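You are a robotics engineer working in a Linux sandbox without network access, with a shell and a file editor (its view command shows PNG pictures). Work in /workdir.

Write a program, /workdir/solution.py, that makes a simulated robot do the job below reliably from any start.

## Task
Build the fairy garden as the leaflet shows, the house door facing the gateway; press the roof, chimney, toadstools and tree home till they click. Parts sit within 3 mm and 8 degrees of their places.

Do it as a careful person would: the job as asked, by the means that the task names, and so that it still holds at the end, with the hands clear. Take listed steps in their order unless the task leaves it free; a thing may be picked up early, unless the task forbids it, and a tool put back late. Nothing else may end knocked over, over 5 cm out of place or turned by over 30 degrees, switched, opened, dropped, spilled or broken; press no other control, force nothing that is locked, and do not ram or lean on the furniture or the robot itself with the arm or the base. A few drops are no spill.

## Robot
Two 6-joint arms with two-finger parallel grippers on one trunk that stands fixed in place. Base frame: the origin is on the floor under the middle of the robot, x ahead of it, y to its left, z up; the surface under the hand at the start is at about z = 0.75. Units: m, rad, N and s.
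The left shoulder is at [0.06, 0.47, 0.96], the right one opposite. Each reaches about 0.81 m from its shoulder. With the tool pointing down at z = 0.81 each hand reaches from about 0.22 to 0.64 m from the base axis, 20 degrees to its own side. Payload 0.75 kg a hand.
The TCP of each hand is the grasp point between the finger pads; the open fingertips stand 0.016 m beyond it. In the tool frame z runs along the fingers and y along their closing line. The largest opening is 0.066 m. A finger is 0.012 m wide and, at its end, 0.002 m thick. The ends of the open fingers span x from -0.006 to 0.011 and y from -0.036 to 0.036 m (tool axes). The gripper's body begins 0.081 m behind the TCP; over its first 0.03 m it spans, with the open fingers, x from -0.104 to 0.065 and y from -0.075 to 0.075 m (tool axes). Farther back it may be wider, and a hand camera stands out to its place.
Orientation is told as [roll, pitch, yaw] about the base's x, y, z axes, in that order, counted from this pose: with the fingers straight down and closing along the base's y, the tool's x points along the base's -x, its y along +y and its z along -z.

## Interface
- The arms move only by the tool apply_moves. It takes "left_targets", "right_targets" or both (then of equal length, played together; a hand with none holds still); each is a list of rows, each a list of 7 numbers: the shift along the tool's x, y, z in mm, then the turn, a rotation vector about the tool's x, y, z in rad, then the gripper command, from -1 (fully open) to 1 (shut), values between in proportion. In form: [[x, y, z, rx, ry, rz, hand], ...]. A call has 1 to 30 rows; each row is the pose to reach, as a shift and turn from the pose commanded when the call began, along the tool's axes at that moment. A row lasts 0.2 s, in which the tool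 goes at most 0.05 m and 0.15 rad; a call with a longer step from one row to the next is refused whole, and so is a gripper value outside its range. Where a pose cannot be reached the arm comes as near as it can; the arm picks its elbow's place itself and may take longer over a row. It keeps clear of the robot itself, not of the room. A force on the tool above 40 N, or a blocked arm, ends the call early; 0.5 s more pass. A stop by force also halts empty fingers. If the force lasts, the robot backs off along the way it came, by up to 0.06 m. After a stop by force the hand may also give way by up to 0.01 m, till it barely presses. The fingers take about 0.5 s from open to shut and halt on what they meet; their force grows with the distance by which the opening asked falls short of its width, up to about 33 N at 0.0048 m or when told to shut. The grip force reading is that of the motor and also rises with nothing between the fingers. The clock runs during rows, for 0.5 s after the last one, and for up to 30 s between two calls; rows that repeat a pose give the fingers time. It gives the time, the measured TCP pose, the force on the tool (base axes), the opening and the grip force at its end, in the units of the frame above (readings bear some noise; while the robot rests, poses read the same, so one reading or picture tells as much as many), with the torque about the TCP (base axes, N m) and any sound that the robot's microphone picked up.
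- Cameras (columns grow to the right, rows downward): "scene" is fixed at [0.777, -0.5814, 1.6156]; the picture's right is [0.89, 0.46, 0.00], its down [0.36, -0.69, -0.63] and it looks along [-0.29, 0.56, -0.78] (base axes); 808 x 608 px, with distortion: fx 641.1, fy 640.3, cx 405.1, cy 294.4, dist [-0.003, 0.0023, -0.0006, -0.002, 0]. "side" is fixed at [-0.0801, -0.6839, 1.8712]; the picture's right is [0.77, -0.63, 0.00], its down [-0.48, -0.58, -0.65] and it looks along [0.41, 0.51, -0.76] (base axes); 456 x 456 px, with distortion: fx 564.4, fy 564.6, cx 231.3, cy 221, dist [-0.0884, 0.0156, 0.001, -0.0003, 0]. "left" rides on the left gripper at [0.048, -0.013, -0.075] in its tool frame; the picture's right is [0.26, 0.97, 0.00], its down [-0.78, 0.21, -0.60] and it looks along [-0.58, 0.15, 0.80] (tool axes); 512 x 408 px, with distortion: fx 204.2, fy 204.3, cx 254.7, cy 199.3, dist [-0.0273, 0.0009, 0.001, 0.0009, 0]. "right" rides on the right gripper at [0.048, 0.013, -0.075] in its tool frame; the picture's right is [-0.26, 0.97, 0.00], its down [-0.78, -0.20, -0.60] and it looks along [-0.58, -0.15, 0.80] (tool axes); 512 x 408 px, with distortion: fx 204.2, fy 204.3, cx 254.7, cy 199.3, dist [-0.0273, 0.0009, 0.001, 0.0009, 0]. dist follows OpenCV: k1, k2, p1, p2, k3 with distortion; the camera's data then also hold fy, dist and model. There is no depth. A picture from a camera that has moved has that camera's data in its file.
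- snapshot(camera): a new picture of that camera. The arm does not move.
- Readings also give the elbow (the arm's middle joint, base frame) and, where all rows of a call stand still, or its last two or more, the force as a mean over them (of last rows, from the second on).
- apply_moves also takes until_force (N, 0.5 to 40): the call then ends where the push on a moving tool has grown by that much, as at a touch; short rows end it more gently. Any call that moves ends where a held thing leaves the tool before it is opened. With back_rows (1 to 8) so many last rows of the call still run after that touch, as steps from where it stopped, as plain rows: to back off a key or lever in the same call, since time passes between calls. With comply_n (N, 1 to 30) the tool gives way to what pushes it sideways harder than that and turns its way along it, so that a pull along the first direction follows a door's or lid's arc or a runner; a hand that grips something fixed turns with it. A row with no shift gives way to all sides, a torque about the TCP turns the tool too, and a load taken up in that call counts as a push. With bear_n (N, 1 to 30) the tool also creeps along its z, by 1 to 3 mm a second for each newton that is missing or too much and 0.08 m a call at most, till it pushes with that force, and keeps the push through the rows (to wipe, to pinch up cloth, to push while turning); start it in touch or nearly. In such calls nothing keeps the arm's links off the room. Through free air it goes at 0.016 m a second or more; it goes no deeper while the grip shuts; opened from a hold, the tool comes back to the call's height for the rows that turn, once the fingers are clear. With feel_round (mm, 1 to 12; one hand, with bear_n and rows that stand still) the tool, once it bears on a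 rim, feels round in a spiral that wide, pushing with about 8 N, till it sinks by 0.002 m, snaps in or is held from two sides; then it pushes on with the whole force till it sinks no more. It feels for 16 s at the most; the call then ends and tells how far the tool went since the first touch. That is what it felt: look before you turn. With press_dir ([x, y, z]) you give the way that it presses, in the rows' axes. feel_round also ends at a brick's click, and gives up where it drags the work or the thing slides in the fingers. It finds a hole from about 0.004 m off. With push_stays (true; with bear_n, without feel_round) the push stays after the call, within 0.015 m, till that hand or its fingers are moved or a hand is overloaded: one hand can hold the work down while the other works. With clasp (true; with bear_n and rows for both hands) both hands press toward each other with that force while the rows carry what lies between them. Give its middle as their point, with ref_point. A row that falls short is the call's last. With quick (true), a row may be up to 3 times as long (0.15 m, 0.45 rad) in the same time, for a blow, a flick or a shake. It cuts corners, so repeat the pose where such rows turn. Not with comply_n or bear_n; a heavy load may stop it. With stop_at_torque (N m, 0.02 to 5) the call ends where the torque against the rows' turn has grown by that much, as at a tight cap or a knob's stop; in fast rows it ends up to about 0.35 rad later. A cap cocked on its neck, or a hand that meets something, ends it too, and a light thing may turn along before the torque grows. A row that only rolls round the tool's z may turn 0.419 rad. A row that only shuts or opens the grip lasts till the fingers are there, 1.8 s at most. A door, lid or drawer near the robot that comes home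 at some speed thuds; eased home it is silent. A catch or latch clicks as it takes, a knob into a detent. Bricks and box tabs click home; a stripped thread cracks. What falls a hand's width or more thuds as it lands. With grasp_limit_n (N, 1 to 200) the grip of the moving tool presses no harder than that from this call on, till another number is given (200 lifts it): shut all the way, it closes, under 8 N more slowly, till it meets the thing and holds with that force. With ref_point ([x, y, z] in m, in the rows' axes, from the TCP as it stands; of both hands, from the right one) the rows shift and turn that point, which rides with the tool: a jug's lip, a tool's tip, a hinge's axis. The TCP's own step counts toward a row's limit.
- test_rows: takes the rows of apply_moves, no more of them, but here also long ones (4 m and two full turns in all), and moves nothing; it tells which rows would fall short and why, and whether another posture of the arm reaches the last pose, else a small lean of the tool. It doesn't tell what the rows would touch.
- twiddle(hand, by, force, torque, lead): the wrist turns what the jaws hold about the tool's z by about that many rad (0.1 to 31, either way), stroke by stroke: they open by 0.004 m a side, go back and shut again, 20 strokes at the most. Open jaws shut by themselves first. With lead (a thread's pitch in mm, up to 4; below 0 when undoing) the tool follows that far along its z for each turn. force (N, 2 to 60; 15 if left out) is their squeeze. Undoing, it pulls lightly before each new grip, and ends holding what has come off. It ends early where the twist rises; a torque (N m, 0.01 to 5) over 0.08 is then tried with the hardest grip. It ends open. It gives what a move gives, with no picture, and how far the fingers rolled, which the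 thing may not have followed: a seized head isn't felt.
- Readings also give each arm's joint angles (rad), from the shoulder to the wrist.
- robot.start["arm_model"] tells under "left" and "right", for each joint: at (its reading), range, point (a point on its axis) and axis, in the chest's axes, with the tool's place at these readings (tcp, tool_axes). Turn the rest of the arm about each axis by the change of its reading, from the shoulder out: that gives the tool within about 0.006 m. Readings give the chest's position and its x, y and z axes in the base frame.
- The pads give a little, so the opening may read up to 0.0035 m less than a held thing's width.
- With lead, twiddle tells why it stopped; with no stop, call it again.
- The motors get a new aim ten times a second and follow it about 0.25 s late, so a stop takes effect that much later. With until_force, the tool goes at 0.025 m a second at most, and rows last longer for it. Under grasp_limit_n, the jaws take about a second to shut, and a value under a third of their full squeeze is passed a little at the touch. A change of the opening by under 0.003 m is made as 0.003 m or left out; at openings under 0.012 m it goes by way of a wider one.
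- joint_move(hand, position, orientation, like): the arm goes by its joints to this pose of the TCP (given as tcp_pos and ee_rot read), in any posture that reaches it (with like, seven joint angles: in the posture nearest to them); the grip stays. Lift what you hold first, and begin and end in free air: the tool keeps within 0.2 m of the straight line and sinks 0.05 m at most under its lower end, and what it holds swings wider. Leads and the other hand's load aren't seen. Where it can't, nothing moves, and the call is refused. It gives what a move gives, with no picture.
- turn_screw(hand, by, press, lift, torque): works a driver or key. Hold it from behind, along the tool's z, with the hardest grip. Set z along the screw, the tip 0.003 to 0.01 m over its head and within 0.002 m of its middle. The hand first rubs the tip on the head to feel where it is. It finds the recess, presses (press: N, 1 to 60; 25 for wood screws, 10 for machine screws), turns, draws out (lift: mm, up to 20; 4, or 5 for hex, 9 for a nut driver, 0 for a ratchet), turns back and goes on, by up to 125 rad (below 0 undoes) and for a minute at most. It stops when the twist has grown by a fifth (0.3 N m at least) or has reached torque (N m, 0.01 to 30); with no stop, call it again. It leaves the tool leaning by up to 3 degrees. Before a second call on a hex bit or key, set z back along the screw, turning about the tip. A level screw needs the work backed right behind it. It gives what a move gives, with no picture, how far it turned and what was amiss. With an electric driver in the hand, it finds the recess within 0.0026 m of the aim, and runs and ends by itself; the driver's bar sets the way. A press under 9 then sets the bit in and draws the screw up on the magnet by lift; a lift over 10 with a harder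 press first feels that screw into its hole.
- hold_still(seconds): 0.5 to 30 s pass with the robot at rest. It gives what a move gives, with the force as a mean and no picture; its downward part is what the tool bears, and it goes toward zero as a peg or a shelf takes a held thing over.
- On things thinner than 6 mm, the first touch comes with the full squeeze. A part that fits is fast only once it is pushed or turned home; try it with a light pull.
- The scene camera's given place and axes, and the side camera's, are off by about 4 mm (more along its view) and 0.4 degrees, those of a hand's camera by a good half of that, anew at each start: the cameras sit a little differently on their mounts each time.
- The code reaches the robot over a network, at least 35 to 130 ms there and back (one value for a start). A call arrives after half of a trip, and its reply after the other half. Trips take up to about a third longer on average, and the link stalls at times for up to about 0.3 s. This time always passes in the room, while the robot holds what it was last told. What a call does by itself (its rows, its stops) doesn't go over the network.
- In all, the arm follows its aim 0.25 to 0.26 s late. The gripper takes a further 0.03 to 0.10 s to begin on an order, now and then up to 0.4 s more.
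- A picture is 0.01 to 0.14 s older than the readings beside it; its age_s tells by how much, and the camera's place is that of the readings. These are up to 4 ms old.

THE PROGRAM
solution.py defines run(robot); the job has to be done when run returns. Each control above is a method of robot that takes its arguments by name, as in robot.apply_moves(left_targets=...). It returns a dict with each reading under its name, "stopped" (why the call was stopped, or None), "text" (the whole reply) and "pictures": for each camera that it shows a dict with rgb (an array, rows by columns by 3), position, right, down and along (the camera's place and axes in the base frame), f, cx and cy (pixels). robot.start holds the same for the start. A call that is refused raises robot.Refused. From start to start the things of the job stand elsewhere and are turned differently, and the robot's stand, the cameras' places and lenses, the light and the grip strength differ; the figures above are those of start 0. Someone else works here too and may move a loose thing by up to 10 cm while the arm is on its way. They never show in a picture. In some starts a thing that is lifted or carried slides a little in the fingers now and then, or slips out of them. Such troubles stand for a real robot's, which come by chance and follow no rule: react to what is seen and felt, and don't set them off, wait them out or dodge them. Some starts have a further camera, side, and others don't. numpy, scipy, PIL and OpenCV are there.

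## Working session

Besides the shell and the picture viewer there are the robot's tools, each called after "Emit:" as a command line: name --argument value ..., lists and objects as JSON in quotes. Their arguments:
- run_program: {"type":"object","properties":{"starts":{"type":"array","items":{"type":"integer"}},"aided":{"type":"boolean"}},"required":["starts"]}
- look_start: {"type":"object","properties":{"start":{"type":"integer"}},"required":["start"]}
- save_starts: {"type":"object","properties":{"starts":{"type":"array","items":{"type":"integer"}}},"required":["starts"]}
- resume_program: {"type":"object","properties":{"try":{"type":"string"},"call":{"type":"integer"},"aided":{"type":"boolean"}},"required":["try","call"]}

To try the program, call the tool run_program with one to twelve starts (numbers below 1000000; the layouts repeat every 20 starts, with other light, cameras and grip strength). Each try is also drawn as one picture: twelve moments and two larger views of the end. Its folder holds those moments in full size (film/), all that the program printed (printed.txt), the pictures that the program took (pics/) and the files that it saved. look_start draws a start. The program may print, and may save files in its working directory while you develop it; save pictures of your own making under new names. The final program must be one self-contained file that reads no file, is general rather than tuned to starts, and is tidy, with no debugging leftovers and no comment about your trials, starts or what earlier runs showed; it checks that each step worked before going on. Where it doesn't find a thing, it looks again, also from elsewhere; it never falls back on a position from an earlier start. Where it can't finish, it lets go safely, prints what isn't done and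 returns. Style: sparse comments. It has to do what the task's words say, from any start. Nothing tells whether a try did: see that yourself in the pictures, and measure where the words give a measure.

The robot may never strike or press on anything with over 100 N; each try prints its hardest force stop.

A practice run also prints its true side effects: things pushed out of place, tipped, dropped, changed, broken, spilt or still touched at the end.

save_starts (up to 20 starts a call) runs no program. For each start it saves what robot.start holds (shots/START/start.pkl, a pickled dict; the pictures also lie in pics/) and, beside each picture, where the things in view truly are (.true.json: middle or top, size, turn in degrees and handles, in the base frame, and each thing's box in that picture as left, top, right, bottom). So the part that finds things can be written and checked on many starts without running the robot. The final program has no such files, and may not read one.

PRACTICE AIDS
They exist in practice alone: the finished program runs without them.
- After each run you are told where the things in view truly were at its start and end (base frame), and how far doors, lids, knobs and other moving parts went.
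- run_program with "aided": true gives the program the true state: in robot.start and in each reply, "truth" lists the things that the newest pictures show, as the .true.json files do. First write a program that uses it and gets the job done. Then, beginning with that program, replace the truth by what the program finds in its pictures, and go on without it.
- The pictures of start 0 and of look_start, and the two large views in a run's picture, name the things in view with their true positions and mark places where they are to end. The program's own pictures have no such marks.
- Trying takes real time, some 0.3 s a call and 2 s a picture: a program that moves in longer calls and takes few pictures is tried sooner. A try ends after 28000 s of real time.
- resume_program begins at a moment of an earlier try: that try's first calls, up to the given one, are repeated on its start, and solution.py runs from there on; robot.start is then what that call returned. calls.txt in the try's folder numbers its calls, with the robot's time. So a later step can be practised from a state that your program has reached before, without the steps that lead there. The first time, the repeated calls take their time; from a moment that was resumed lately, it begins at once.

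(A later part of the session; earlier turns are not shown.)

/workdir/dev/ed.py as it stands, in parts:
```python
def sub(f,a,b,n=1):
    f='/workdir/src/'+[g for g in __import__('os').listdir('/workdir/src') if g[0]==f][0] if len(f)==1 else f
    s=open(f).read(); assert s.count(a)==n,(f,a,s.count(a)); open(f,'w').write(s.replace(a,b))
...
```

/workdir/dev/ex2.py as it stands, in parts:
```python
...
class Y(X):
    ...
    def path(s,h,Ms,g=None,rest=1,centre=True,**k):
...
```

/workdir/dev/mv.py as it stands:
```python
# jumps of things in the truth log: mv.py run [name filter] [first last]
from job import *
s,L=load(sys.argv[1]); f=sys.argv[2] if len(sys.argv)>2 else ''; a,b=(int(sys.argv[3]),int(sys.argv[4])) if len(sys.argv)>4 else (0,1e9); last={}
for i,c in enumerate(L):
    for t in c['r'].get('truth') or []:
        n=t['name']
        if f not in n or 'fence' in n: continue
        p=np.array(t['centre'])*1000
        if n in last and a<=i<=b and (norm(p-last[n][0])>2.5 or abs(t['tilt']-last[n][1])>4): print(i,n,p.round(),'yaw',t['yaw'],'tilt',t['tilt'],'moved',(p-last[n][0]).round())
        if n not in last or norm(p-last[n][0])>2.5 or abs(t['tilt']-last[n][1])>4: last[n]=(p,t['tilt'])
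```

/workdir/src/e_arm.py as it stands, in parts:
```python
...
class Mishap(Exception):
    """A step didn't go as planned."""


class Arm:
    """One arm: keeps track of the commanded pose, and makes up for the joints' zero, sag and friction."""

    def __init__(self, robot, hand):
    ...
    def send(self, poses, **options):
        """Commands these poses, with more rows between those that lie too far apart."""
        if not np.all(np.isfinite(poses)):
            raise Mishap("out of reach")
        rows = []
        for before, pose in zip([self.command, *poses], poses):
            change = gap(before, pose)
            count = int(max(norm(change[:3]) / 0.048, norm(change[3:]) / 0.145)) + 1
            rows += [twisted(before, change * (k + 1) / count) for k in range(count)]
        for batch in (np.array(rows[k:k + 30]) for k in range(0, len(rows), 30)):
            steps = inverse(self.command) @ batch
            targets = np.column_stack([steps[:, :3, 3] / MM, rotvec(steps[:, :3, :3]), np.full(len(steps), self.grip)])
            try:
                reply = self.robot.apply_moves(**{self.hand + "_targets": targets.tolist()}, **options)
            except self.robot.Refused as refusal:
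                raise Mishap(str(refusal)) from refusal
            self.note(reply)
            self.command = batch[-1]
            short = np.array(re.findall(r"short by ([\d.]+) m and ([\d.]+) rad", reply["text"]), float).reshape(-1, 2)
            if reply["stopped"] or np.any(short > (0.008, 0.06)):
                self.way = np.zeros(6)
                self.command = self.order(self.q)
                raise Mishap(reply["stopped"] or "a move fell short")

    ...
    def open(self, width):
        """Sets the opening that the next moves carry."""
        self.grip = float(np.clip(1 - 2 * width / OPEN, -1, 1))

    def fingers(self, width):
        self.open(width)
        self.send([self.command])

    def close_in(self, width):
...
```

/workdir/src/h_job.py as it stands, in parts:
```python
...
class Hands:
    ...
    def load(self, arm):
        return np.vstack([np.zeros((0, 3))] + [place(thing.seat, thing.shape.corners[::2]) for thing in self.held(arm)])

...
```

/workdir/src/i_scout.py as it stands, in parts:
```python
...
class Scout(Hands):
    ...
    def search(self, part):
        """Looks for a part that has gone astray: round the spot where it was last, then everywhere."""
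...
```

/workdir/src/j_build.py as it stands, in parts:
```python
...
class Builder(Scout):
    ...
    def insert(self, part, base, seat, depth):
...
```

```bash
cd /workdir && cat dev/ed.py; python - <<'E'
import sys; sys.path.insert(0,'dev')
from ed import *
sub('e','''    """A step didn't go as planned."""
''','''    """A step didn't go as planned."""


class Slip(Mishap):
    """The robot has felt a thing leave its fingers."""
''')
sub('e','''                raise Mishap(reply["stopped"] or "a move fell short")''','''                reason = reply["stopped"] or "a move fell short"
                raise Slip(reason) if "left the tool" in reason else Mishap(reason)''')
sub('e','''        self.open(width)
        self.send([self.command])
''','''        """A light touch can pass for a slip; here the opening that results is the better witness."""
        self.open(width)
        with suppress(Slip):
            self.send([self.command])
''')
E
sed -n 1,14p src/a_base.py; awk '$1>=820 && $1<=1130' runs/031_start66/dev.txt | grep -v " press \| lead \| fit " | cut -c1-170 | head -70
```

```text
def sub(f,a,b,n=1):
    f='/workdir/src/'+[g for g in __import__('os').listdir('/workdir/src') if g[0]==f][0] if len(f)==1 else f
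    s=open(f).read(); assert s.count(a)==n,(f,a,s.count(a)); open(f,'w').write(s.replace(a,b))
def between(f,a,b,new):
    import os
    f='/workdir/src/'+[g for g in os.listdir('/workdir/src') if g[0]==f][0]
    s=open(f).read(); assert s.count(a)==1,(a,s.count(a)); i=s.index(a); j=s.index(b,i) if b else len(s); open(f,'w').write(s[:i]+new+s[j:])
"""Builds the fairy garden: finds the parts, pulls the saucer within reach and fits them in the leaflet's order."""
import re
from copy import copy
from functools import cached_property
from itertools import product

import cv2
import numpy as np
from scipy.optimize import least_squares
from scipy.spatial import ConvexHull, cKDTree
from scipy.spatial.transform import Rotation

MM = 0.001
TABLE = 0.75
 821 p154   in [-0.5 0.3 1.8 -3.0 2.8 -0.4] [0.9 0.9 0.7]
 828 p156   left False 0.86 [0.1 0.2 -0.5 24.3 -3.4 -1.3] | true-est [1.5 -0.2 5.4] yaw 79 tilt 0 z 21.0
 828 p156 ===== tree clock 1128.30 cpu 99
 831 p157 study tree 1.20/2 1.19/2 1.15/2
 831 p157 direct tree left 1.45 left 0.4 0.5 right inf 0.5
 833 p158   aim 0.60 [-1.3 1.5 0.2]
 844 p158 pick tree left tilt 21.77 off [1.5 -0.4 1.7 0.2 2.5 -2.4] width 11.20 12.00
 846 p158 STOP stopped in row 11 (left hand): the held thing left the tool; the commanded pose is now the measured one
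 846 p158 MISHAP stopped in row 11 (left hand): the held thing left the tool; the commanded pose is now the measured one
 859 p162 rummage tree 1.28 [281.5 318.5 762.2] 81.76 1.18 [280.1 318.0 765.6] 79.04 0.77 [673.9 -103.6 766.9] 101.06
 861 p163 study tree 1.29/2 1.28/2 0.89/5
 862 p164 study tree 1.29/4 1.27/4 0.88/8
 862 p164 direct tree left 1.09 left 0.2 0.5 right inf 0.5
 864 p165   aim 0.59 [0.3 0.9 -4.6]
 875 p165 pick tree left tilt 28.69 off [-0.0 1.7 -1.1 -8.1 -0.9 6.8] width 11.20 12.00
 880 p167   in hand 0.83 [3.0 -0.6 -1.3 -0.7 110.5 0.0] [0.0 0.0 0.0]
 886 p169   in hand 0.77 [1.8 -0.1 -1.0 -2.2 107.6 2.3] [0.0 0.0 0.0]
 888 p169   at [0.0 0.0] [-0.2 -0.2 0.3 -4.3 -0.8 -2.4] 
 891 p169   in [-0.4 -0.3 0.5 -7.1 3.0 2.3] [0.0 0.5 2.3]
 894 p169    # heard snap
 900 p171   left True 0.77 [0.1 -0.5 -0.8 -7.3 2.3 -1.4] 
 900 p171 ===== fence 1 clock 1254.40 cpu 132
 900 p171 direct fence 1 left 0.10 left 0.1 0.0 right inf 0.0
 903 p172   aim 0.60 [1.3 -1.3 -2.1]
 914 p172 pick fence 1 left tilt 4.69 off [0.9 -0.3 0.4 -1.1 3.8 -10.4] width 4.00 5.60
 916 p173   stays 0.73 174 4.98 [-2.0 -0.7 -1.3 -15.2 0.7 4.3]
 920 p175   regain 0.97 0.98 1.02 0.99 0.79 [0.9 -0.1 1.6 9.1 14.9 -10.1]
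 920 p175   in hand 0.75 [0.8 -0.1 1.3 2.5 8.6 -1.6] [0.0 0.0 0.0]
 926 p177   regain 1.06 1.08 1.10 1.03 0.76 [0.6 -0.5 0.5 15.7 15.2 2.0]
 926 p177   in hand 0.76 [0.4 -0.3 0.8 4.1 9.2 0.1] [0.0 0.0 0.0]
 929 p177   at [0.0 0.0] [-0.7 2.1 0.3 7.2 13.2 5.5] | true-est [0.7 -0.4 -0.4] yaw 42 tilt 0 z 30.0
 932 p177   in [0.2 -1.1 6.2 -7.6 10.8 6.9] [-1.2 3.2 8.6]
 941 p179   in hand 0.71 [0.2 -0.5 0.1 3.2 11.2 -1.7] [0.0 0.0 0.0]
 943 p179   at [0.0 0.0] [-0.4 -1.8 2.3 4.7 2.1 7.6] | true-est [-0.2 -1.4 -0.4] yaw 42 tilt 0 z 32.0
 946 p179   in [0.0 -3.1 7.7 -2.0 -0.3 7.2] [-0.6 1.7 10.9]
 954 p181   regain 0.99 1.00 1.01 0.98 0.72 [0.3 -0.3 0.3 13.3 6.2 -0.6]
 954 p181   in hand 0.73 [0.7 -0.3 0.3 3.6 24.1 -0.4] [0.0 0.0 0.0]
 956 p181   at [0.0 0.0] [-0.8 2.0 -0.1 13.6 15.3 -6.0] | true-est [0.5 -1.2 -0.0] yaw 41 tilt 1 z 29.0
 959 p181   in [0.6 -0.5 5.5 3.4 9.5 -6.9] [-2.1 5.8 9.0]
 968 p183   in hand 0.70 [0.8 -0.6 0.6 3.1 24.2 -0.7] [0.0 0.0 0.0]
 970 p183   at [1.2 0.0] [-0.3 -1.1 0.9 -5.6 -0.6 8.5] | true-est [-0.2 -0.7 -0.0] yaw 42 tilt 1 z 30.0
 973 p183   in [1.0 -1.0 5.8 -8.2 -1.4 8.3] [-1.9 2.4 9.8]
 981 p185   in hand 0.74 [0.5 -0.4 -0.3 1.9 22.6 -2.3] [0.0 0.0 0.0]
 983 p185   at [0.0 1.2] [0.7 0.3 1.3 0.5 -12.1 -7.2] | true-est [0.2 -1.3 -0.4] yaw 41 tilt 1 z 31.0
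 986 p185   in [0.5 0.5 0.7 -2.8 -5.9 -3.2] [0.8 -0.9 1.3]
 993 p187   left False 0.69 [-0.1 0.1 -0.3 -1.7 -1.0 -4.1] | true-est [-0.2 -0.8 -0.6] yaw 42 tilt 0 z 22.0
 993 p187 ===== fence 2 clock 1353.30 cpu 139
 993 p187 direct fence 2 left 0.32 left 0.1 0.2 right inf 0.0
 996 p188   aim 0.55 [1.4 1.8 1.2]
1007 p188 pick fence 2 left tilt 19.63 off [0.1 -0.8 1.7 -2.3 -1.5 1.3] width 4.00 5.60
1009 p189   stays 0.69 212 1.72 [-2.2 1.9 -1.2 0.3 3.5 6.1]
1010 p189 STOP stopped in row 5 (left hand): the held thing left the tool; the commanded pose is now the measured one
1010 p189 MISHAP stopped in row 5 (left hand): the held thing left the tool; the commanded pose is now the measured one
1023 p193 rummage fence 2 1.06 [448.3 269.8 792.6] 158.93
1025 p194 study fence 2
1027 p195 study fence 2
1029 p196 study fence 2
1031 p197 study fence 2
1031 p197 rummage fence 2 1.12 [448.2 270.8 789.0] 170.53 1.07 [448.1 270.6 789.8] 170.77
1033 p198 study fence 2 0.66/463
1035 p199 study fence 2 0.69/432 0.64/428 0.50/461
1037 p200 study fence 2
1039 p201 study fence 2 0.71/396
1039 p201 rummage fence 2 1.16 [447.2 269.1 791.4] 62.60 0.94 [298.2 -128.5 757.1] 118.28 0.50 [410.7 -186.8 752.9] 90.00
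1039 p201 direct fence 2 left 0.87 left 0.4 0.2 right inf 0.0
1041 p202   aim 0.54 [0.0 -0.9 -0.5]
1052 p202 pick fence 2 left tilt 29.59 off [-0.3 -1.1 1.7 -5.2 5.8 5.3] width 5.50 5.60
1057 p204   regain 0.69 0.90 0.91 0.79 0.62 [-17.2 0.8 4.1 -21.5 -1067.6 -3.8]
1057 p204   in hand 0.66 [-0.2 -0.1 -0.5 -2.2 -15.4 -1.3] [0.0 0.0 0.0]
1057 p204 MISHAP the fence 2 has turned in the fingers
```

```bash
cd /workdir && sed -i 's/^from copy import copy/from contextlib import suppress\nfrom copy import copy/' src/a_base.py; awk '$1>=1057' runs/031_start66/dev.txt | grep -v " press \| lead \| fit \| at \[\| in \[" | grep "MISHAP\|=====\|pick\|put\|direct\|via\|doubted" | cut -c1-130 | head -64; python dev/mv.py 031_start66 "fence panel" 1000 1400 | cut -c1-200 | head -20
```

```text
1057 p204 MISHAP the fence 2 has turned in the fingers
1065 p204 MISHAP stopped in row 7 (left hand): the held thing left the tool; the commanded pose is now the measured one
1104 p220 direct fence 2 left inf left 2.3 0.2 right 110.6 0.0
1104 p220   via left 67.25 60.65 [270.0 -161.9 752.9]
1106 p221 MISHAP the fence 2 has moved
1106 p221 ===== fence 3 clock 1632.20 cpu 228
1111 p221 direct fence 3 left 0.44 left 0.2 0.0 right inf 0.1
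1124 p222 pick fence 3 left tilt 0.64 off [0.7 -1.2 1.9 -0.3 4.7 -4.1] width 4.00 5.60
1150 p229 ===== gateway clock 1684.10 cpu 232
1150 p229 direct gateway left 0.04 left 0.0 0.0 right inf 0.0
1164 p230 pick gateway left tilt 0.09 off [0.5 -0.5 1.1 -1.8 2.1 5.6] width 7.00 7.80
1189 p237 ===== review clock 1732.40 cpu 235
1200 p243 doubted ['short stalk']
1200 p243 ===== short stalk clock 1761.70 cpu 246
1204 p245 ===== fence 2 clock 1767.20 cpu 247
1213 p249 direct fence 2 left inf left 44.6 0.2 right 119.9 0.0
1213 p249   via left 0 1.31 [420.0 -161.9 752.9]
1226 p250 pick fence 2 left tilt 31.31 off [2.2 -5.3 1.6 -136.8 26.1 -77.9] width 49.80 48.60
1234 p250 put fence 2 [0.0 0.3 -1.7 0.5 -3.3 6.7] [0.6 0.2 3.7]
1239 p251 direct fence 2 left 175.96 left 0.5 0.2 right inf 0.0
1239 p251   via left 67.91 1.14 [270.0 221.8 752.9]
1252 p252 pick fence 2 left tilt 9.48 off [0.7 3.7 -0.3 -8.5 7.7 2.0] width 49.00 48.60
1259 p252 put fence 2 [0.5 0.8 1.4 3.2 -5.2 -2.4] [-2.1 1.6 19.3]
1264 p253 direct fence 2 left 64.85 left 0.7 0.2 right inf 0.0
1264 p253   via left 64.85 64.85 None
1277 p255 direct fence 2 left 64.99 left 1.1 0.2 right inf 0.0
1277 p255   via left 64.99 64.99 None
1290 p257 direct fence 2 left 109.23 left 25.0 0.2 right inf 0.0
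1290 p257   via left 0 0.61 [270.0 258.1 752.9]
1303 p258 pick fence 2 left tilt 6.69 off [1.7 2.7 0.3 105.7 -0.2 2.5] width 0.00 48.60
1306 p258 MISHAP the fence 2 isn't between the fingers
1313 p259 direct fence 2 left 165.21 left 118.9 0.2 right inf 0.0
1313 p259   via left 0 45.96 [270.0 258.1 752.9]
1326 p261 direct fence 2 left 139.73 left 89.3 0.2 right inf 0.0
1326 p261   via left 0 2.97 [270.0 258.1 752.9]
1340 p262 pick fence 2 left tilt 15.98 off [-4.2 -7.3 -0.9 -138.4 127.1 86.1] width 0.00 48.60
1343 p262 MISHAP the fence 2 isn't between the fingers
1350 p263 direct fence 2 left 180.75 left 130.5 0.2 right inf 0.0
1350 p263   via left 0 117.13 [270.0 258.1 752.9]
1364 p265 direct fence 2 left 180.20 left 129.3 0.2 right inf 0.0
1364 p265   via left 0 117.27 [270.0 258.1 752.9]
1377 p267 direct fence 2 left 153.45 left 105.8 0.2 right inf 0.0
1377 p267   via left 0 27.09 [270.0 258.1 752.9]
1390 p269 direct fence 2 left 131.35 left 84.0 0.2 right inf 0.0
1390 p269   via left 0 2.72 [270.0 258.1 752.9]
1403 p270 pick fence 2 left tilt 26.04 off [-0.9 7.0 -1.6 130.4 12.7 65.2] width 0.00 48.60
1406 p270 MISHAP the fence 2 isn't between the fingers
1413 p271 direct fence 2 left 169.25 left 130.1 0.2 right inf 0.0
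1413 p271   via left 0 109.38 [270.0 258.1 752.9]
1426 p273 direct fence 2 left 156.30 left 115.0 0.2 right inf 0.0
1426 p273   via left 0 2.88 [270.0 258.1 752.9]
1440 p274 pick fence 2 left tilt 50.39 off [2.7 -1.2 0.3 -122.7 -138.8 137.6] width 49.00 48.60
1447 p274 put fence 2 [0.7 0.1 0.8 4.1 1.9 1.3] [-4.5 3.7 9.7]
1452 p275 direct fence 2 left 64.33 left 0.3 0.2 right inf 0.0
1452 p275   via left 64.33 64.33 None
1465 p277 direct fence 2 left 64.48 left 0.4 0.2 right inf 0.0
1465 p277   via left 64.48 64.48 None
1478 p279 direct fence 2 left 78.32 left 0.5 0.2 right inf 0.0
1478 p279   via left 67.03 0.74 [253.2 246.9 752.9]
1491 p280 pick fence 2 left tilt 10.14 off [0.4 5.8 -1.0 -10.4 2.5 -3.6] width 49.00 48.60
1497 p280 put fence 2 [0.6 -0.7 0.5 -3.7 -10.2 6.3] [0.0 2.1 16.6]
1502 p281 direct fence 2 left 63.81 left 0.3 0.2 right inf 0.0
1502 p281   via left 63.81 63.81 None
1515 p283 direct fence 2 left 64.49 left 0.4 0.2 right inf 0.0
```

```bash
cd /workdir && cat src/d_kit.py
```

```text
# ---------------------------------------------------------------- the gripper (mm, tool axes)

TIP, PAD, OPEN = 15 * MM, 2.5 * MM, 66 * MM
# sections of a finger, with y counted from its pad
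FINGER_CUTS = [((-3, 8.5), (0.3, 2), 15), ((-9.5, 13), (1.8, 14.5), -10), ((-21, 26), (3.6, 26), -48), ((-22, 26), (4, 29), -72)]
BODY_BOXES = [((-30, 28), (-75, 75), (-102, -72)), ((28, 63), (-24, 24), (-100, -72)), ((-116, -60), (-25, 25), (-137, -93)),
              ((-60, -30), (-20, 20), (-135, -108)), ((-32, 32), (-32, 32), (-215, -100))]
FINGER = Shape([np.vstack([box(xs, ys, [z]) for xs, ys, z in FINGER_CUTS])], plain=False, extra=[np.zeros((0, 17))])
BODY = Shape([box(*sides) for sides in BODY_BOXES])
PLATE = Shape([box((-200, 180), (-650, 650), (750, 830))]), np.eye(4)


def gripper_points():
    """Points over the gripper, the body's with some slack, and which way each moves as the fingers open."""
    finger = np.vstack([slab(*FINGER_CUTS[k:k + 2], step) for k, step in enumerate((7, 14, 22))])
    roomy = [np.add(sides, (-3, 3)) for sides in BODY_BOXES]
    body = np.vstack([slab((xs, ys, zs[0]), (xs, ys, zs[1]), 22) for xs, ys, zs in roomy])
    sides = np.repeat([0.5, -0.5, 0], [len(finger), len(finger), len(body)])
    return np.vstack([finger, finger * (1, -1, 1), body]) * MM, np.outer(sides, Y)


SKIN, SKIN_SIDE = gripper_points()


def skin(opening):
    return SKIN + SKIN_SIDE * np.asarray(opening)[..., None, None]


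# ---------------------------------------------------------------- the kit (mm; the saucer's frame is on the table)

LAWN, CHAMFER = 30, 1.5
PEG_HOLES = {"tall stalk": (42, 70), "short stalk": (82, 32), "tree": (-86, 12)}
SOCKETS = {"house": polygon(32.6, 32, (-25, 58)), "round stone": polygon(12.6, 20, (-25, 2)),
           "square stone": polygon(16.45, 4, (-22, -34), np.pi / 4), "flower pot": polygon(11.75, 20, (45, -27)),
           "three-sided stone": polygon(17.7, 3, (0, -66), np.pi / 2)}
FENCE_PLACES = [frame(about(Z, a + np.pi / 2), about(Z, a) @ X * 101 * MM) for a in np.radians([-48, -13, -138])]
GATE_PLACE = frame(pos=(2 * MM, -97 * MM, 0))


def hole_marks(centre, radius, top):
    return np.vstack([marks(polygon(radius, 12, centre), top - CHAMFER, DARK, -1, 1),
                      marks(polygon(radius + CHAMFER, 12, centre), top, DARK, 1, -1)])


def saucer_shape():
    posts = [place(pose, np.outer((-half, half), X * MM))[:, :2] / MM
             for pose, half in [*product(FENCE_PLACES, [18]), (GATE_PLACE, 25)]]
    rim = [box((120, 126), (-17, 17), [35]) @ rot for rot in about(Z, np.arange(24) * np.pi / 12)]
    return Shape([lathe((104, 0), (126, 24), (126, LAWN - 2))], plain=False, solids=[lathe((125, LAWN)), *rim], extra=[
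        *(hole_marks(centre, 3.8, LAWN) for centre in PEG_HOLES.values()),
        *(hole_marks(centre, 2.85, LAWN) for centre in np.vstack(posts)),
        *(marks(outline, LAWN - CHAMFER, DARK, -1, -0.3) for outline in SOCKETS.values()),
        marks(polygon(120, 96), LAWN, GREEN, -1, 0), marks(polygon(119.6, 96), 34.4, GREEN, 1, 0)])


def house_wall(degrees, z):
    """Points on the house's wall, counted round from the door, and the wall's normals."""
    out = about(Z, np.radians(degrees)) @ -Y
    return out * np.interp(z, (14.7, 52), (27.8, 19.8))[:, None] + np.outer(z, Z), out + 0.2 * Z


def house_shape():
    door = np.array([(-19, 15), (19, 15), (19, 37), (16, 40), (8, 41), (-8, 41), (-16, 40), (-19, 37)])
    windows = [polygon(1, 10) * (13.5, 5.5) + (side * 62.5, 34) for side in (-1, 1)]
    return Shape([lathe((32, 0), (32, 11.5), (31, 14.6), sides=32), lathe((27.8, 14.6), (19.8, 52), (18.8, 54), sides=32)],
                 [marks(polygon(3.55, 14), 54, DARK), painted(*house_wall(*door.T))[1:],
                  *(painted(*house_wall(*window.T)) for window in windows)])


def peg(radius, length, centre=(0, 0)):
    return lathe((radius - 0.9, 0), (radius, 1.3), (radius, length), sides=12, centre=centre)


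def stalk_shape(top):
    return Shape([peg(3.4, 8.5), lathe((7.4, 8.5), (7.4, top)), lathe((2.4, top), (2.4, top + 4.5), (1.6, top + 5.7), sides=12)])


def fence_shape():
    pickets = [np.vstack([box((x - 3.9, x + 3.9), (-2.25, 2.25), (7.5, 32.5)), box([x], (-2.25, 2.25), [36.3])])
               for x in (-20.4, -6.8, 6.8, 20.4)]
    return Shape([*pickets, *(box((-24.8, 24.8), (-2.9, 2.9), zs) for zs in ((7.5, 12), (25.5, 27.5))),
                  peg(2.4, 7.5, (-18, 0)), peg(2.4, 7.5, (18, 0))])


def gateway_shape():
    return Shape([box((-33.7, 33.7), (-3.9, 3.9), (58.8, 72)), peg(2.4, 8.3, (-25, 0)), peg(2.4, 8.3, (25, 0)),
                  *(box((x - 3.9, x + 3.9), (-3.5, 3.5), (8.3, 58.8)) for x in (-25, 25))])


def pinch(height, width, bites, yaw=0.0, side=0.0, tilts=range(-125, 126, 5)):
    """Grasps that close level across an upright part: tool pose, width, bite."""
    centre = frame(about(Z, np.radians(yaw)), np.array([0, side, height]) * MM)
    return [(centre @ pointing(np.zeros(3), 0, np.radians(tilt)) @ frame(pos=(-PAD, 0, bite * MM - TIP)), width * MM, bite)
            for tilt, bite in product(tilts, bites)]


def lengthwise(length, bite):
    return [(frame(about(X, side * np.pi / 2), Z * length * MM / 2) @ tool, width, bite - 20)
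            for side in (-1, 1) for tool, width, _ in pinch(0, length, [bite], tilts=[0])]


def round_about(height, width, bite):
    """Grasps from all sides of a ball."""
    return [(frame(about(X, np.radians(slope)), Z * height * MM) @ tool, width * MM, bite - 20)
            for slope in (-50, -35, 0, 35, 50) for tool, _, _ in pinch(0, width, [bite], tilts=range(0, 360, 15))]


def tipped(tilt, spin=0):
    return about(X, np.radians(tilt)) @ about(Z, np.radians(spin))


def resting(shape, rot):
    return frame(rot, -np.r_[(rot @ shape.middle)[:2], (shape.corners @ rot[2]).min()])


# colours as seen beside the table: log brightness, log red to green, log blue to green
GREY, BLUE, ROSE, CREAM, WHITE = (0.01, -0.1, 0.18), (-0.01, -0.3, 0.36), (0.1, 0.14, 0.21), (0.2, -0.06, 0.06), (0.03, -0.14, 0.24)
RED, ORANGE, BRICK, BROWN, WOOD = (-0.5, 0.73, 0.08), (-0.15, 0.2, -0.33), (-0.35, 0.39, -0.42), (-0.7, 0.25, -0.15), (-0.15, 0.17, -0.3)
GLOSSY_WOOD, BEIGE, GRASS = (0, 0.11, -0.16), (-0.2, 0.02, -0.18), (-0.4, -0.4, -0.39)
PINK, TEAL, YELLOW, LEAF = (-0.3, 0.4, 0.5), (-0.9, -0.6, 0.3), (-0.3, 0.1, -0.8), (-0.9, -0.25, -0.3)


class Kind:
    """A sort of part. Its grasps repeat turns times round its axis; if even, those turns leave it the same."""

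    def __init__(self, shape, colours, rests, grasps=(), turns=24, even=True):
        self.shape, self.colours, self.even = shape, np.array(colours), even
        self.rests = [resting(shape, tipped(*np.atleast_1d(rest))) for rest in rests]
        self.turns = frame(about(Z, np.arange(turns) * 2 * np.pi / turns))
        self.round, self.offered = even and turns > 4, grasps
        self.steady = rests[0] == 0 and np.ptp(shape.corners[shape.corners[:, 2] == 0, 0]) > 0.015

    def period(self, pose):
        """The turn about the vertical after which the part looks the same; 0 if it always does."""
        if abs(pose[2, 2]) < 0.99 or not self.even:
            return 2 * np.pi
        return 0 if self.round else 2 * np.pi / len(self.turns)

    @cached_property
    def postures(self):
        """Ways in which the part may lie when it leans on something."""
        spins = [0] if self.round else np.arange(0, 360 / len(self.turns) if self.even else 180, 45)
        return [resting(self.shape, tipped(tilt, spin)) for tilt, spin in product(range(0, 181, 18), spins)]

    @cached_property
    def grasps(self):
        """Tool poses (turn, variant), widths, and costs; none that would press another spot of the part."""
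        def fits(tool, width, _):
            points = place(tool, skin(width + 4 * MM))
            return np.all(self.shape.depth(points[norm(points - self.shape.middle) < self.shape.radius]) < 0)

        tools, widths, bites = map(np.array, zip(*(grasp for grasp in self.offered if fits(*grasp))))
        return self.turns[:, None] @ tools, widths, 0.08 * (bites.max() - bites)


def stone(outline, colour, spin, grasps, turns):
    shape = Shape([np.vstack([level(outline, 0), level(outline, 16), level(outline * 0.92, 17)])])
    return Kind(shape, [colour], [0, (90, spin)], grasps, turns)


def rack_shape(*standing):
    holes = [marks(polygon(radius, 12, (x, -45)), 20, DARK) for x, radius in ((-95, 2.9), (-45, 3.8), (5, 3.8), (75, 3.8))]
    return Shape([box((-115, 115), (-85, 85), (0, 20)), *(piece / MM for piece in standing)], holes)


ALL_ROUND = range(-180, 180, 5)
SAUCER = saucer_shape()
ROUND_STONE = stone(polygon(12, 24), GREY, 0, pinch(13, 24, (2, 4)), 24)
SQUARE_STONE = stone(polygon(15.5, 4, phase=np.pi / 4), BLUE, 0, pinch(13, 22, (2, 4)), 4)
THREE_STONE = stone(polygon(16.4, 3, phase=np.pi / 2), ROSE, 0,
                    pinch(13, 24.6, (2, 4), 0, 4.1) + pinch(13, 24.6, (2, 4), 180, 4.1), 3)
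HOUSE = Kind(house_shape(), [CREAM, WHITE, TEAL, BEIGE], [0], pinch(40, 46, (6,)), 36, even=False)
ROOF = Kind(Shape([peg(3.4, 7), lathe((28.7, 7), (29, 15.6), (8, 36.7), sides=28)], [marks(polygon(3, 12), 36.7, DARK)]),
            [RED], [0, 15], pinch(11.5, 58, (4, 6)))
CHIMNEY = Kind(Shape([peg(2.4, 7.8), lathe((5.9, 7.8), (5.9, 21.7)), lathe((7.4, 21.7), (7.4, 26.7))]),
               [BRICK], [84, 180], pinch(24, 14.8, (3, 5)) + lengthwise(26.7, 4))
TALL_STALK, SHORT_STALK = (
    Kind(stalk_shape(top), [CREAM], [90], pinch(top - 8, 14.8, (3, 5)) + pinch(top * 0.6, 14.8, (3, 5)) + lengthwise(top + 5.7, 4.5))
    for top in (48.8, 30.8))
STALKS = TALL_STALK, SHORT_STALK
RED_CAP = Kind(Shape([lathe((19.8, 0), (20, 7), (17, 13.2), (10.7, 17.6), (3, 20), sides=24)]),
               [RED], [0, 180], pinch(4, 40, (2, 3)))
ORANGE_CAP = Kind(Shape([lathe((14.8, 0), (14.8, 6.8), (12.3, 11), (8.1, 14.8), (2.3, 16.2))]),
                  [ORANGE], [0, 180], pinch(4, 29.6, (2, 3)))
POT = Kind(Shape([lathe((9.2, 0), (14.5, 20.8)), lathe((16, 20.8), (15.6, 27.2))]),
           [TEAL, YELLOW, LEAF], [0, 72], pinch(24, 32, (5, 8)))
TREE = Kind(Shape([peg(3.4, 8.5), lathe((6.4, 8.5), (5.7, 57)),
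                   lathe(*((18.8 * np.sin(a), 73.2 - 18.2 * np.cos(a)) for a in np.linspace(0.3, np.pi - 0.3, 7)), sides=14)]),
            [PINK, BROWN], [80, 94], [grasp for height in (24, 32, 40) for grasp in pinch(height, 12, (4, 6))]
            + round_about(73.2, 37.6, 3))
FENCE = Kind(fence_shape(), [WHITE], [90], pinch(27, 5.6, (5, 8)) + pinch(22, 48.6, (-2.5, 0, 2), 90, tilts=ALL_ROUND), 2)
GATEWAY = Kind(gateway_shape(), [BROWN], [90, -90],
               pinch(65, 7.8, (5, 8)) + pinch(36, 57.8, (-2, 0, 2.5), 90, tilts=ALL_ROUND), 2, even=False)
BLOCK = Kind(Shape([box((-20, 20), (-20, 20), (0, 16))], [marks(polygon(3.8, 12), 16, DARK)]), [WOOD], [0], turns=4)
# under the roof, the block's corners reach as far out as the roof's rim
PEDESTAL = Shape([box((-20, 20), (-20, 20), (0, 16))], solids=[box((-24.5, 24.5), (-24.5, 24.5), [24])])
LEAFLET = Shape([np.vstack([box((0, 135), (-210, 210), [0]), box([135], (-210, 210), [265])])],
                solids=[box((x, 200), (-215, 215), [2 * x + 40]) for x in range(-5, 135, 15)])
# where the fences and the gateway stand in the rack
RACKED = {name: frame(about(Z, -np.pi / 2), np.array([x, 40, 12]) * MM)
          for name, x in (("fence 1", -85), ("fence 2", -40), ("fence 3", 5), ("gateway", 50))}
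RACK = rack_shape()


def seat(x, y, z, yaw=0.0):
    return frame(about(Z, yaw), np.array([x, y, z]) * MM)


def socket(name, yaw=0.0):
    return seat(*SOCKETS[name].mean(0), LAWN - 9, yaw)


# the leaflet's steps: name, kind, what it sits on, its place there, how deep it goes in (mm), whether it clicks
STEPS = [("round stone", ROUND_STONE, "saucer", socket("round stone"), 9, False),
         ("square stone", SQUARE_STONE, "saucer", socket("square stone"), 9, False),
         ("three-sided stone", THREE_STONE, "saucer", socket("three-sided stone"), 9, False),
         ("house", HOUSE, "saucer", socket("house", np.radians(5)), 9, False),
         ("roof", ROOF, "house", seat(0, 0, 47), 7, True),
         ("chimney", CHIMNEY, "roof", seat(0, 0, 29), 7.8, True),
         ("tall stalk", TALL_STALK, "saucer", seat(*PEG_HOLES["tall stalk"], LAWN - 8.5), 8.5, True),
         ("short stalk", SHORT_STALK, "saucer", seat(*PEG_HOLES["short stalk"], LAWN - 8.5), 8.5, True),
         ("red cap", RED_CAP, "tall stalk", seat(0, 0, 48.8), 5.7, True),
         ("orange cap", ORANGE_CAP, "short stalk", seat(0, 0, 30.8), 5.7, True),
         ("flower pot", POT, "saucer", socket("flower pot"), 9, False),
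         ("tree", TREE, "saucer", seat(*PEG_HOLES["tree"], LAWN - 8.5), 8.5, True),
         *((f"fence {k + 1}", FENCE, "saucer", spot @ seat(0, 0, LAWN - 7.5), 7.5, False) for k, spot in enumerate(FENCE_PLACES)),
         ("gateway", GATEWAY, "saucer", GATE_PLACE @ seat(0, 0, LAWN - 8.3), 8.3, False)]
```

```bash
cd /workdir && F='grep -v " lead \| fit "'; echo 81; awk '$1>=75 && $1<=215' runs/031_start81/dev.txt | grep "MISHAP\|=====\|pick\|put\|direct\|via\|left [TF]\|in hand\|regain" | cut -c1-150 | head -24; echo 80; awk '$1>=100 && $1<=150' runs/031_start80/dev.txt | cut -c1-150 | head -14;  grep -A200 "===== tall stalk" runs/031_start80/dev.txt | grep "press\|heard\|left [TF]\|=====\|MISHAP\|JUDGE" | cut -c1-140 | head -32; grep -h "JUDGE\|doubted" runs/031*/dev.txt | cut -c1-200
```

```text
81
  75 p35  direct round stone right 0.18 left inf 0.1 right 0.0 0.1
  88 p36  pick round stone right tilt 5.34 off [0.2 0.0 0.2 -0.8 -7.7 -2.5] width 22.90 24.00
  93 p38    in hand 0.79 [2.3 -1.0 1.6 0.5 -0.6 -0.1] [0.0 0.0 0.0]
 100 p40    in hand 0.83 [1.7 -1.3 1.1 1.2 -1.6 -0.1] [0.0 0.0 0.0]
 112 p42    left False 0.83 [0.4 -0.1 -0.9 11.6 -14.3 -4.9] | true-est [-0.0 0.6 -0.5] yaw -159 tilt 0 z 21.0
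 112 p42  ===== square stone clock 204.50 cpu 48
 115 p43  direct square stone left 0.18 left 0.0 0.0 right 31.7 0.1
 127 p44  pick square stone left tilt 2.48 off [0.4 -0.6 2.1 1.9 -2.5 1.5] width 21.10 22.00
 133 p44  put square stone [0.9 -0.2 0.9 -6.6 -9.8 -1.6] [-2.5 2.4 13.0]
 138 p45  direct square stone left 0.02 left 0.0 0.0 right inf 0.1
 151 p46  pick square stone left tilt 0.54 off [0.3 2.3 1.6 -4.3 -4.9 3.6] width 20.80 22.00
 159 p46  put square stone [0.9 -0.9 1.4 6.8 0.8 -5.8] [-4.2 2.9 12.1]
 164 p47  direct square stone left 0.07 left 0.0 0.0 right 29.2 0.1
 177 p48  pick square stone left tilt 1.49 off [1.5 -0.4 1.8 0.7 1.5 9.2] width 20.80 22.00
 183 p48  put square stone [1.4 -1.6 0.1 -0.4 -1.6 -7.2] [-2.8 2.0 9.1]
 188 p49  direct square stone left 0.04 left 0.0 0.0 right inf 0.1
 200 p50  pick square stone left tilt 0.82 off [0.5 -0.6 0.1 0.4 -2.6 2.9] width 20.80 22.00
 201 p50  MISHAP the square stone can't be brought home
 209 p52    in hand 0.81 [0.1 0.0 -0.1 -0.1 6.1 -2.0] [0.0 0.0 0.0]
80
 118 p31  ===== round stone clock 210.50 cpu 35
 120 p32  study round stone 1.17/1 0.24/92
 120 p32  direct round stone right 0.22 left inf 0.0 right 0.0 0.1
 122 p33    aim 0.69 [1.1 2.2 -0.6]
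 133 p33  pick round stone right tilt 9.91 off [1.1 0.7 1.1 1.9 -1.2 1.9] width 23.00 24.00
 138 p35  MISHAP the saucer isn't where it was
 509 p110 ===== tall stalk clock 766.30 cpu 66
 525 p113 MISHAP stopped in row 1 (left hand): the held thing left the tool; the commanded pose is now the measured one
 544 p115 MISHAP stopped in row 1 (left hand): the held thing left the tool; the commanded pose is now the measured one
 545 p115 MISHAP stopped in row 1 (left hand): the held thing left the tool; the commanded pose is now the measured one
 627 p127   press 8 2.12 [-1.4 3.3 13.0] False
 628 p127    # heard snap
 628 p127   press 11 3.19 [-1.0 -1.5 15.8] True
 634 p129   left True 0.77 [0.2 -0.2 -0.3 -5.8 2.0 1.8] | true-est [-0.5 0.4 0.3] yaw 152 tilt 0 z 22.0
 634 p129 ===== short stalk clock 939.20 cpu 80
 695 p137   press 8 0.07 [-4.0 -2.7 11.2] False
 696 p137   press 11 0.28 [-4.6 -1.9 15.0] False
 697 p137    # heard snap
 697 p137   press 14 1.37 [-4.0 -2.5 17.8] True
 703 p139   left True 0.79 [-0.1 0.2 -0.4 6.0 -0.3 0.5] | true-est [-0.0 0.2 0.3] yaw 32 tilt 0 z 22.0
 703 p139 ===== red cap clock 1046.30 cpu 87
 738 p145   press 8 0.77 [0.3 1.3 5.2] False
 739 p145   press 11 0.81 [0.3 0.5 6.8] False
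 740 p145   press 14 0.93 [4.3 5.8 9.1] False
 741 p145    # heard snap
 741 p145   press 17 1.58 [2.0 2.8 11.6] True
 742 p145    # heard pop
 747 p147   left True 0.93 [0.2 0.1 0.9 0.3 3.1 1.7] | true-est [-0.5 0.4 1.7] yaw -37 tilt 0 z 71.0
 747 p147 ===== orange cap clock 1100.80 cpu 90
 781 p153    # heard snap
 781 p153   press 8 1.14 [-1.4 0.6 14.1] True
 787 p155   left True 0.85 [-0.3 -0.1 -0.5 -3.2 -3.2 14.5] | true-est [-0.0 0.2 0.6] yaw 84 tilt 0 z 52.0
 787 p155 ===== flower pot clock 1152.90 cpu 93
 822 p161   press 4 0.99 [-0.6 -2.7 6.2] False
 828 p163   left False 0.82 [-0.4 0.8 -0.9 -10.2 16.3 1.6] | true-est [-0.2 -0.3 5.4] yaw -130 tilt 0 z 21.0
 828 p163 ===== tree clock 1212.30 cpu 96
 864 p169   press 8 2.52 [-2.2 -2.0 7.5] False
 865 p169   press 11 3.43 [-1.8 -0.4 13.1] False
1200 p243 doubted ['short stalk']
1761 p316 doubted ['short stalk']
3221 p493 JUDGE BAD fence 2 [-31. -53.] dz 0 tilt 0 yaw 42 | undone ['fence 2']
1016 p201 doubted []
1019 p201 JUDGE OK | undone []
1069 p197 doubted []
1138 p208 doubted []
1216 p216 JUDGE BAD three-sided stone [121. 340.] dz -21 tilt 0 yaw 10 | undone ['three-sided stone']
1099 p211 doubted []
1102 p211 JUDGE OK | undone []
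 135 p30  JUDGE BAD round stone [294.  92.] dz -21 tilt 0 yaw 107; square stone [286.  65.] dz -21 tilt 0 yaw -139; three-sided stone [ 104. -119.] dz -21 tilt 0 yaw 134; house [ 404. -316.] dz -21 ti
1039 p209 doubted ['short stalk']
1059 p219 doubted ['short stalk']
1066 p221 JUDGE BAD red cap [-0.  0.] dz 2 tilt 0 yaw -37 | undone []
1000 p207 doubted ['short stalk']
1016 p215 doubted ['short stalk']
1023 p217 JUDGE OK | undone []
 169 p39  JUDGE BAD round stone [ 184. -108.] dz -21 tilt 0 yaw -79; square stone [353.  -7.] dz -21 tilt 0 yaw -25; three-sided stone [103. -72.] dz -21 tilt 0 yaw 154; house [ 395. -180.] dz -21 til
```

```bash
cd /workdir && cat src/h_job.py
```

```text
# ---------------------------------------------------------------- both arms among the things

class Thing:
    """Its seat is its pose on its base: another thing, an arm, or None for the room."""

    def __init__(self, name, shape, kind=None, clicks=False):
        self.name, self.shape, self.kind, self.clicks = name, shape, kind, clicks
        self.base = self.seat = self.gripped = self.last = None
        self.clicked = self.checked = self.askew = self.missed = False
        self.ends = 0.0

    @property
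    def pose(self):
        return self.base.pose @ self.seat if self.base else self.seat

    @property
    def root(self):
        return self.base.root if isinstance(self.base, Thing) else self

    @property
    def home(self):
        return self.checked and (self.clicked or not self.clicks)

    def doubt(self, shift, turning, axes=np.eye(3)):
        """Its twists if it may be so many mm and degrees off."""
        return spread(np.multiply(shift, MM), np.radians(turning), self.pose[:3, :3] @ self.shape.middle, axes)

    def settle(self, pose, base=None):
        self.base, self.seat = base, inverse(base.pose) @ pose if base else pose

    def lose(self):
        if self.root.seat is not None:
            self.last = self.middle
        self.settle(None)

    def reversed(self, pose):
        """The pose with a stalk's two ends swapped."""
        return pose @ frame(about(X, np.pi), 2 * self.shape.pieces[1].mean(0))

    @property
    def middle(self):
        return place(self.pose, self.shape.middle)[0]

    @property
    def corners(self):
        return place(self.pose, self.shape.corners)


def sloping(elevation, azimuth=None):
    """Rates lines of sight by how far they are from this slope and bearing."""
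    def dislike(rays):
        aside = 0 if azimuth is None else wrap(heading(rays) - azimuth)
        return 4 * (np.arcsin(-rays[:, 2]) - elevation) ** 2 + 2 * aside ** 2
    return dislike


def crosswise(bearing):
    """Prefers low lines of sight square to the bearing."""
    return lambda rays: sloping(0.55)(rays) + 4 * np.cos(heading(rays) - bearing) ** 2


class Hands:
    def __init__(self, robot):
        self.robot = robot
        self.arms = {hand: Arm(robot, hand) for hand in HANDS}
        self.things = []

    def other(self, arm):
        return self.arms[HANDS[arm.hand == "left"]]

    def nearest(self, spot):
        return self.arms[HANDS[int(spot[1] < 0)]]

    def known(self, *without):
        return [thing for thing in self.things if thing.root.seat is not None and thing not in without]

    def others(self, *without):
        return [(thing.shape, thing.pose) for thing in self.known(*without)]

    def room(self, *without, reserved=()):
        return Room([*reserved, *(place(thing.pose, solid) for thing in self.known(*without)
                                  if not isinstance(thing.base, Arm) for solid in thing.shape.solids)])

    def held(self, arm):
        return [thing for thing in self.things if thing.base is arm]

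    def load(self, arm):
        return np.vstack([np.zeros((0, 3))] + [place(thing.seat, thing.shape.corners[::2]) for thing in self.held(arm)])

    def neighbour(self, arm):
        other = self.other(arm)
        return cKDTree(bulk(other.hand, other.joints, other.width, self.load(other)))

    def travel(self, arm, goal, most=np.inf):
        """Goes to these joint angles, unless the way there is riskier than most."""
        if not np.all(np.isfinite(goal)):
            raise Mishap("out of reach")
        if norm(goal - arm.joints) > 0.06:
            risk, path = route(arm, goal, self.room(), self.neighbour(arm), self.load(arm))
            log("  risk", arm.hand, risk, len(path), risk > most) if risk > 1 else None  # dev
            if risk > most:
                return False
            arm.bias = np.zeros(6)
            arm.follow(path)
        return True

    def park(self, arm):
        self.travel(arm, PARKED[arm.hand])

    def look(self, arm):
        picture = self.robot.snapshot(camera=arm.hand)["pictures"][arm.hand]
        readings = solve(arm.hand, camera_pose(picture) @ inverse(arm.mount))
        view = View(picture, arm.camera(readings), arm.screens()[:2] + self.other(arm).screens() + [PLATE])
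        view.arm, view.readings = arm, readings
        looked(view)  # dev
        return view

    @staticmethod
    def renew(view):
        """Brings the camera's pose in line with what is now known of its arm."""
        view.move(view.arm.camera(view.readings), riding=2)

    def vantage(self, arm, points, distance, dislike, without=()):
        """Moves the hand's camera to where it sees the points well; dislike rates the lines of sight."""
        azimuth, tilt, lean, away = np.array(list(product(np.arange(24) * np.pi / 12, np.arange(-0.5, 1.1, 0.2),
                                                          (0.15, 0.3, 0.45, 0.7), distance * np.array([1, 1.2, 1.5, 2])))).T
        tools = pointing(np.zeros(3), azimuth, tilt)
        rays = np.einsum("nij,nj->ni", tools[:, :3, :3], np.c_[-np.sin(lean), 0 * lean, np.cos(lean)])
        eyes = points.mean(0) - rays * away[:, None]
        q = solve(arm.hand, shifted(tools, eyes - tools[:, :3, :3] @ arm.mount[:3, 3]))
        cost = (strain(q) + 3 * np.log(away / distance) + dislike(rays) + 2 * np.abs(lean - 0.33)
                + 0.15 * np.nan_to_num(norm(q - arm.joints)))
        order = np.argsort(cost)[:min(600, np.isfinite(cost).sum())]
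        cloud = bulk(arm.hand, q[order], OPEN, every=5)
        clear = ((self.room().sunk(cloud)[..., 2].max(1) < -20)
                 & np.isinf(self.neighbour(arm).query(cloud, distance_upper_bound=0.04)[0].min(1)))
        screens, order = self.others(*without) + self.other(arm).screens() + [PLATE], order[clear][:80]
        cost = cost[order] + [8 * screened(eyes[k], points, screens).mean() for k in order]
        for _ in range(4):
            if np.isfinite(cost).any():
                goal = q[order[cost.argmin()]]
                if not self.held(arm):
                    arm.open(OPEN)
                if self.travel(arm, goal, 30):
                    return True
                cost[norm(q[order] - goal) < 0.6] = np.inf
        return False

    def refit(self, thing, views, shift, turning, axes=np.eye(3), pose=None):
        """Fits a thing that may be so many mm and degrees off."""
        pose = thing.pose if pose is None else pose
        basis = spread(np.multiply(shift, MM), np.radians(turning), pose[:3, :3] @ thing.shape.middle, axes)
        fit = seek(thing.shape, pose, basis, views, self.others(thing))
        fitted(thing, views, pose, fit)  # dev
        return fit
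```

```bash
cd /workdir && python - <<'E'
import pickle,numpy as np,glob,re
s,L=pickle.load(open('/workdir/runs/031_start80/log.pkl','rb'))
for i in range(735,745):
    c=L[i]; r=c['r']
    for h in ('left','right'):
        if h+'_targets' in c['k']: print(i,h,np.round(c['k'][h+'_targets'][-1][:3],1),r[h+'_tcp_pos'],r[h+'_ee_rot'],r[h+'_wrist_force'],r[h+'_width'],r.get('heard'))
for run in ('028','031'):
    z=[float(re.search(r'off \[(\S+) (\S+) (\S+)',l).group(3)) for f in glob.glob(f'runs/{run}*/dev.txt') for l in open(f) if ' pick ' in l and 'fence 2' not in l]
    print(run,len(z),np.percentile(z,[5,25,50,75,95]))
E
cat runs/0[12]*/dev.txt runs/03*/dev.txt | grep -o "# heard.*" | sort | uniq -c; grep -l "heard pop" runs/*/dev.txt
```

```text
735 right [ 0.9 -0.2  2.9] [0.4552, 0.0013, 0.8442] [0.009, -0.284, 0.875] [2.1, 0.8, 0.6] 0.0389 None
736 right [ 0.9 -0.4  2.9] [0.4553, 0.0013, 0.8424] [0.009, -0.286, 0.873] [0.4, -1.0, 3.3] 0.0389 None
737 right [ 4.  -3.9  0.9] [0.4547, 0.0006, 0.8418] [0.009, -0.281, 0.876] [0.3, 1.3, 5.2] 0.0389 None
738 right [5.5 0.  6. ] [0.4545, 0.0001, 0.8417] [0.007, -0.279, 0.877] [0.3, 0.5, 6.8] 0.0389 None
739 right [ 4.6 -0.3  5.5] [0.4545, 0.0001, 0.8416] [0.007, -0.279, 0.878] [4.3, 5.8, 9.1] 0.0389 None
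740 right [4.3 0.  5.7] [0.4547, 0.0003, 0.8409] [0.005, -0.281, 0.878] [2.0, 2.8, 11.6] 0.0389 snap
741 right [-25.2   3.2 -34.6] [0.455, 0.0002, 0.8438] [0.007, -0.277, 0.878] [-2.8, -3.9, -0.9] 0.0389 pop
742 right [-0.9 -0.2 -2.8] [0.4553, 0.0, 0.846] [0.007, -0.274, 0.878] [-3.1, -3.2, -0.9] 0.0389 None
743 right [0. 0. 0.] [0.4554, 0.0007, 0.8473] [0.007, -0.276, 0.878] [-2.1, -3.4, -0.5] 0.0538 None
744 right [ -2.   -3.2 -47.4] [0.4499, -0.0073, 0.8888] [0.007, -0.274, 0.88] [5.2, 6.2, 0.1] 0.0538 None
028 195 [-2.5 -1.1 -0.3  0.2  0.9]
031 125 [-1.9  -0.6   0.5   1.5   2.48]
     14 # heard pop
    223 # heard snap
      5 # heard thud
runs/018_start60/dev.txt
runs/024_start62/dev.txt
runs/025_start62/dev.txt
runs/027_start65/dev.txt
runs/027_start66/dev.txt
runs/027_start68/dev.txt
runs/027_start71/dev.txt
runs/027_start72/dev.txt
runs/028_start65/dev.txt
runs/028_start67/dev.txt
runs/028_start71/dev.txt
runs/028_start77/dev.txt
runs/031_start73/dev.txt
runs/031_start80/dev.txt
```

```bash
cd /workdir && for f in $(grep -l "heard pop" runs/02[78]*/dev.txt runs/03*/dev.txt); do echo $f $(awk '/=====/{s=$4" "$5} /heard pop/{print s, "|", prev} {prev=$0}' $f | cut -c1-110); done
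```

```text
runs/027_start65/dev.txt red cap | 622 p132 press 8 1.47 [0.8 -0.6 9.9] True
runs/027_start66/dev.txt red cap | 571 p129 press 8 1.09 [-1.6 -3.3 9.2] True
runs/027_start68/dev.txt red cap | 490 p108 press 8 1.25 [-1.7 -4.2 12.0] True
runs/027_start71/dev.txt red cap | 467 p106 at [0.0 0.0] [-0.8 0.2 0.5 -9.8 8.9 -0.6] | true-est [-0.2 -0.6 0.8] yaw -42 tilt 0 z 76
runs/027_start72/dev.txt red cap | 555 p114 at [0.0 0.0] [0.1 -0.6 1.2 -12.5 -3.3 -5.3] | true-est [0.7 0.7 0.8] yaw 164 tilt 0 z 78
runs/028_start65/dev.txt red cap | 549 p129 press 8 1.06 [-0.3 1.3 9.7] True
runs/028_start67/dev.txt red cap | 529 p119 press 8 1.25 [0.7 1.0 6.9] True
runs/028_start71/dev.txt red cap | 516 p122 press 8 1.14 [-1.8 -1.6 11.8] True
runs/028_start77/dev.txt red cap | 765 p156 press 8 1.00 [-0.2 -1.6 9.6] True
runs/031_start73/dev.txt red cap | 674 p132 press 8 1.44 [-1.6 -2.6 9.9] True
runs/031_start80/dev.txt red cap | 741 p145 press 17 1.58 [2.0 2.8 11.6] True
```

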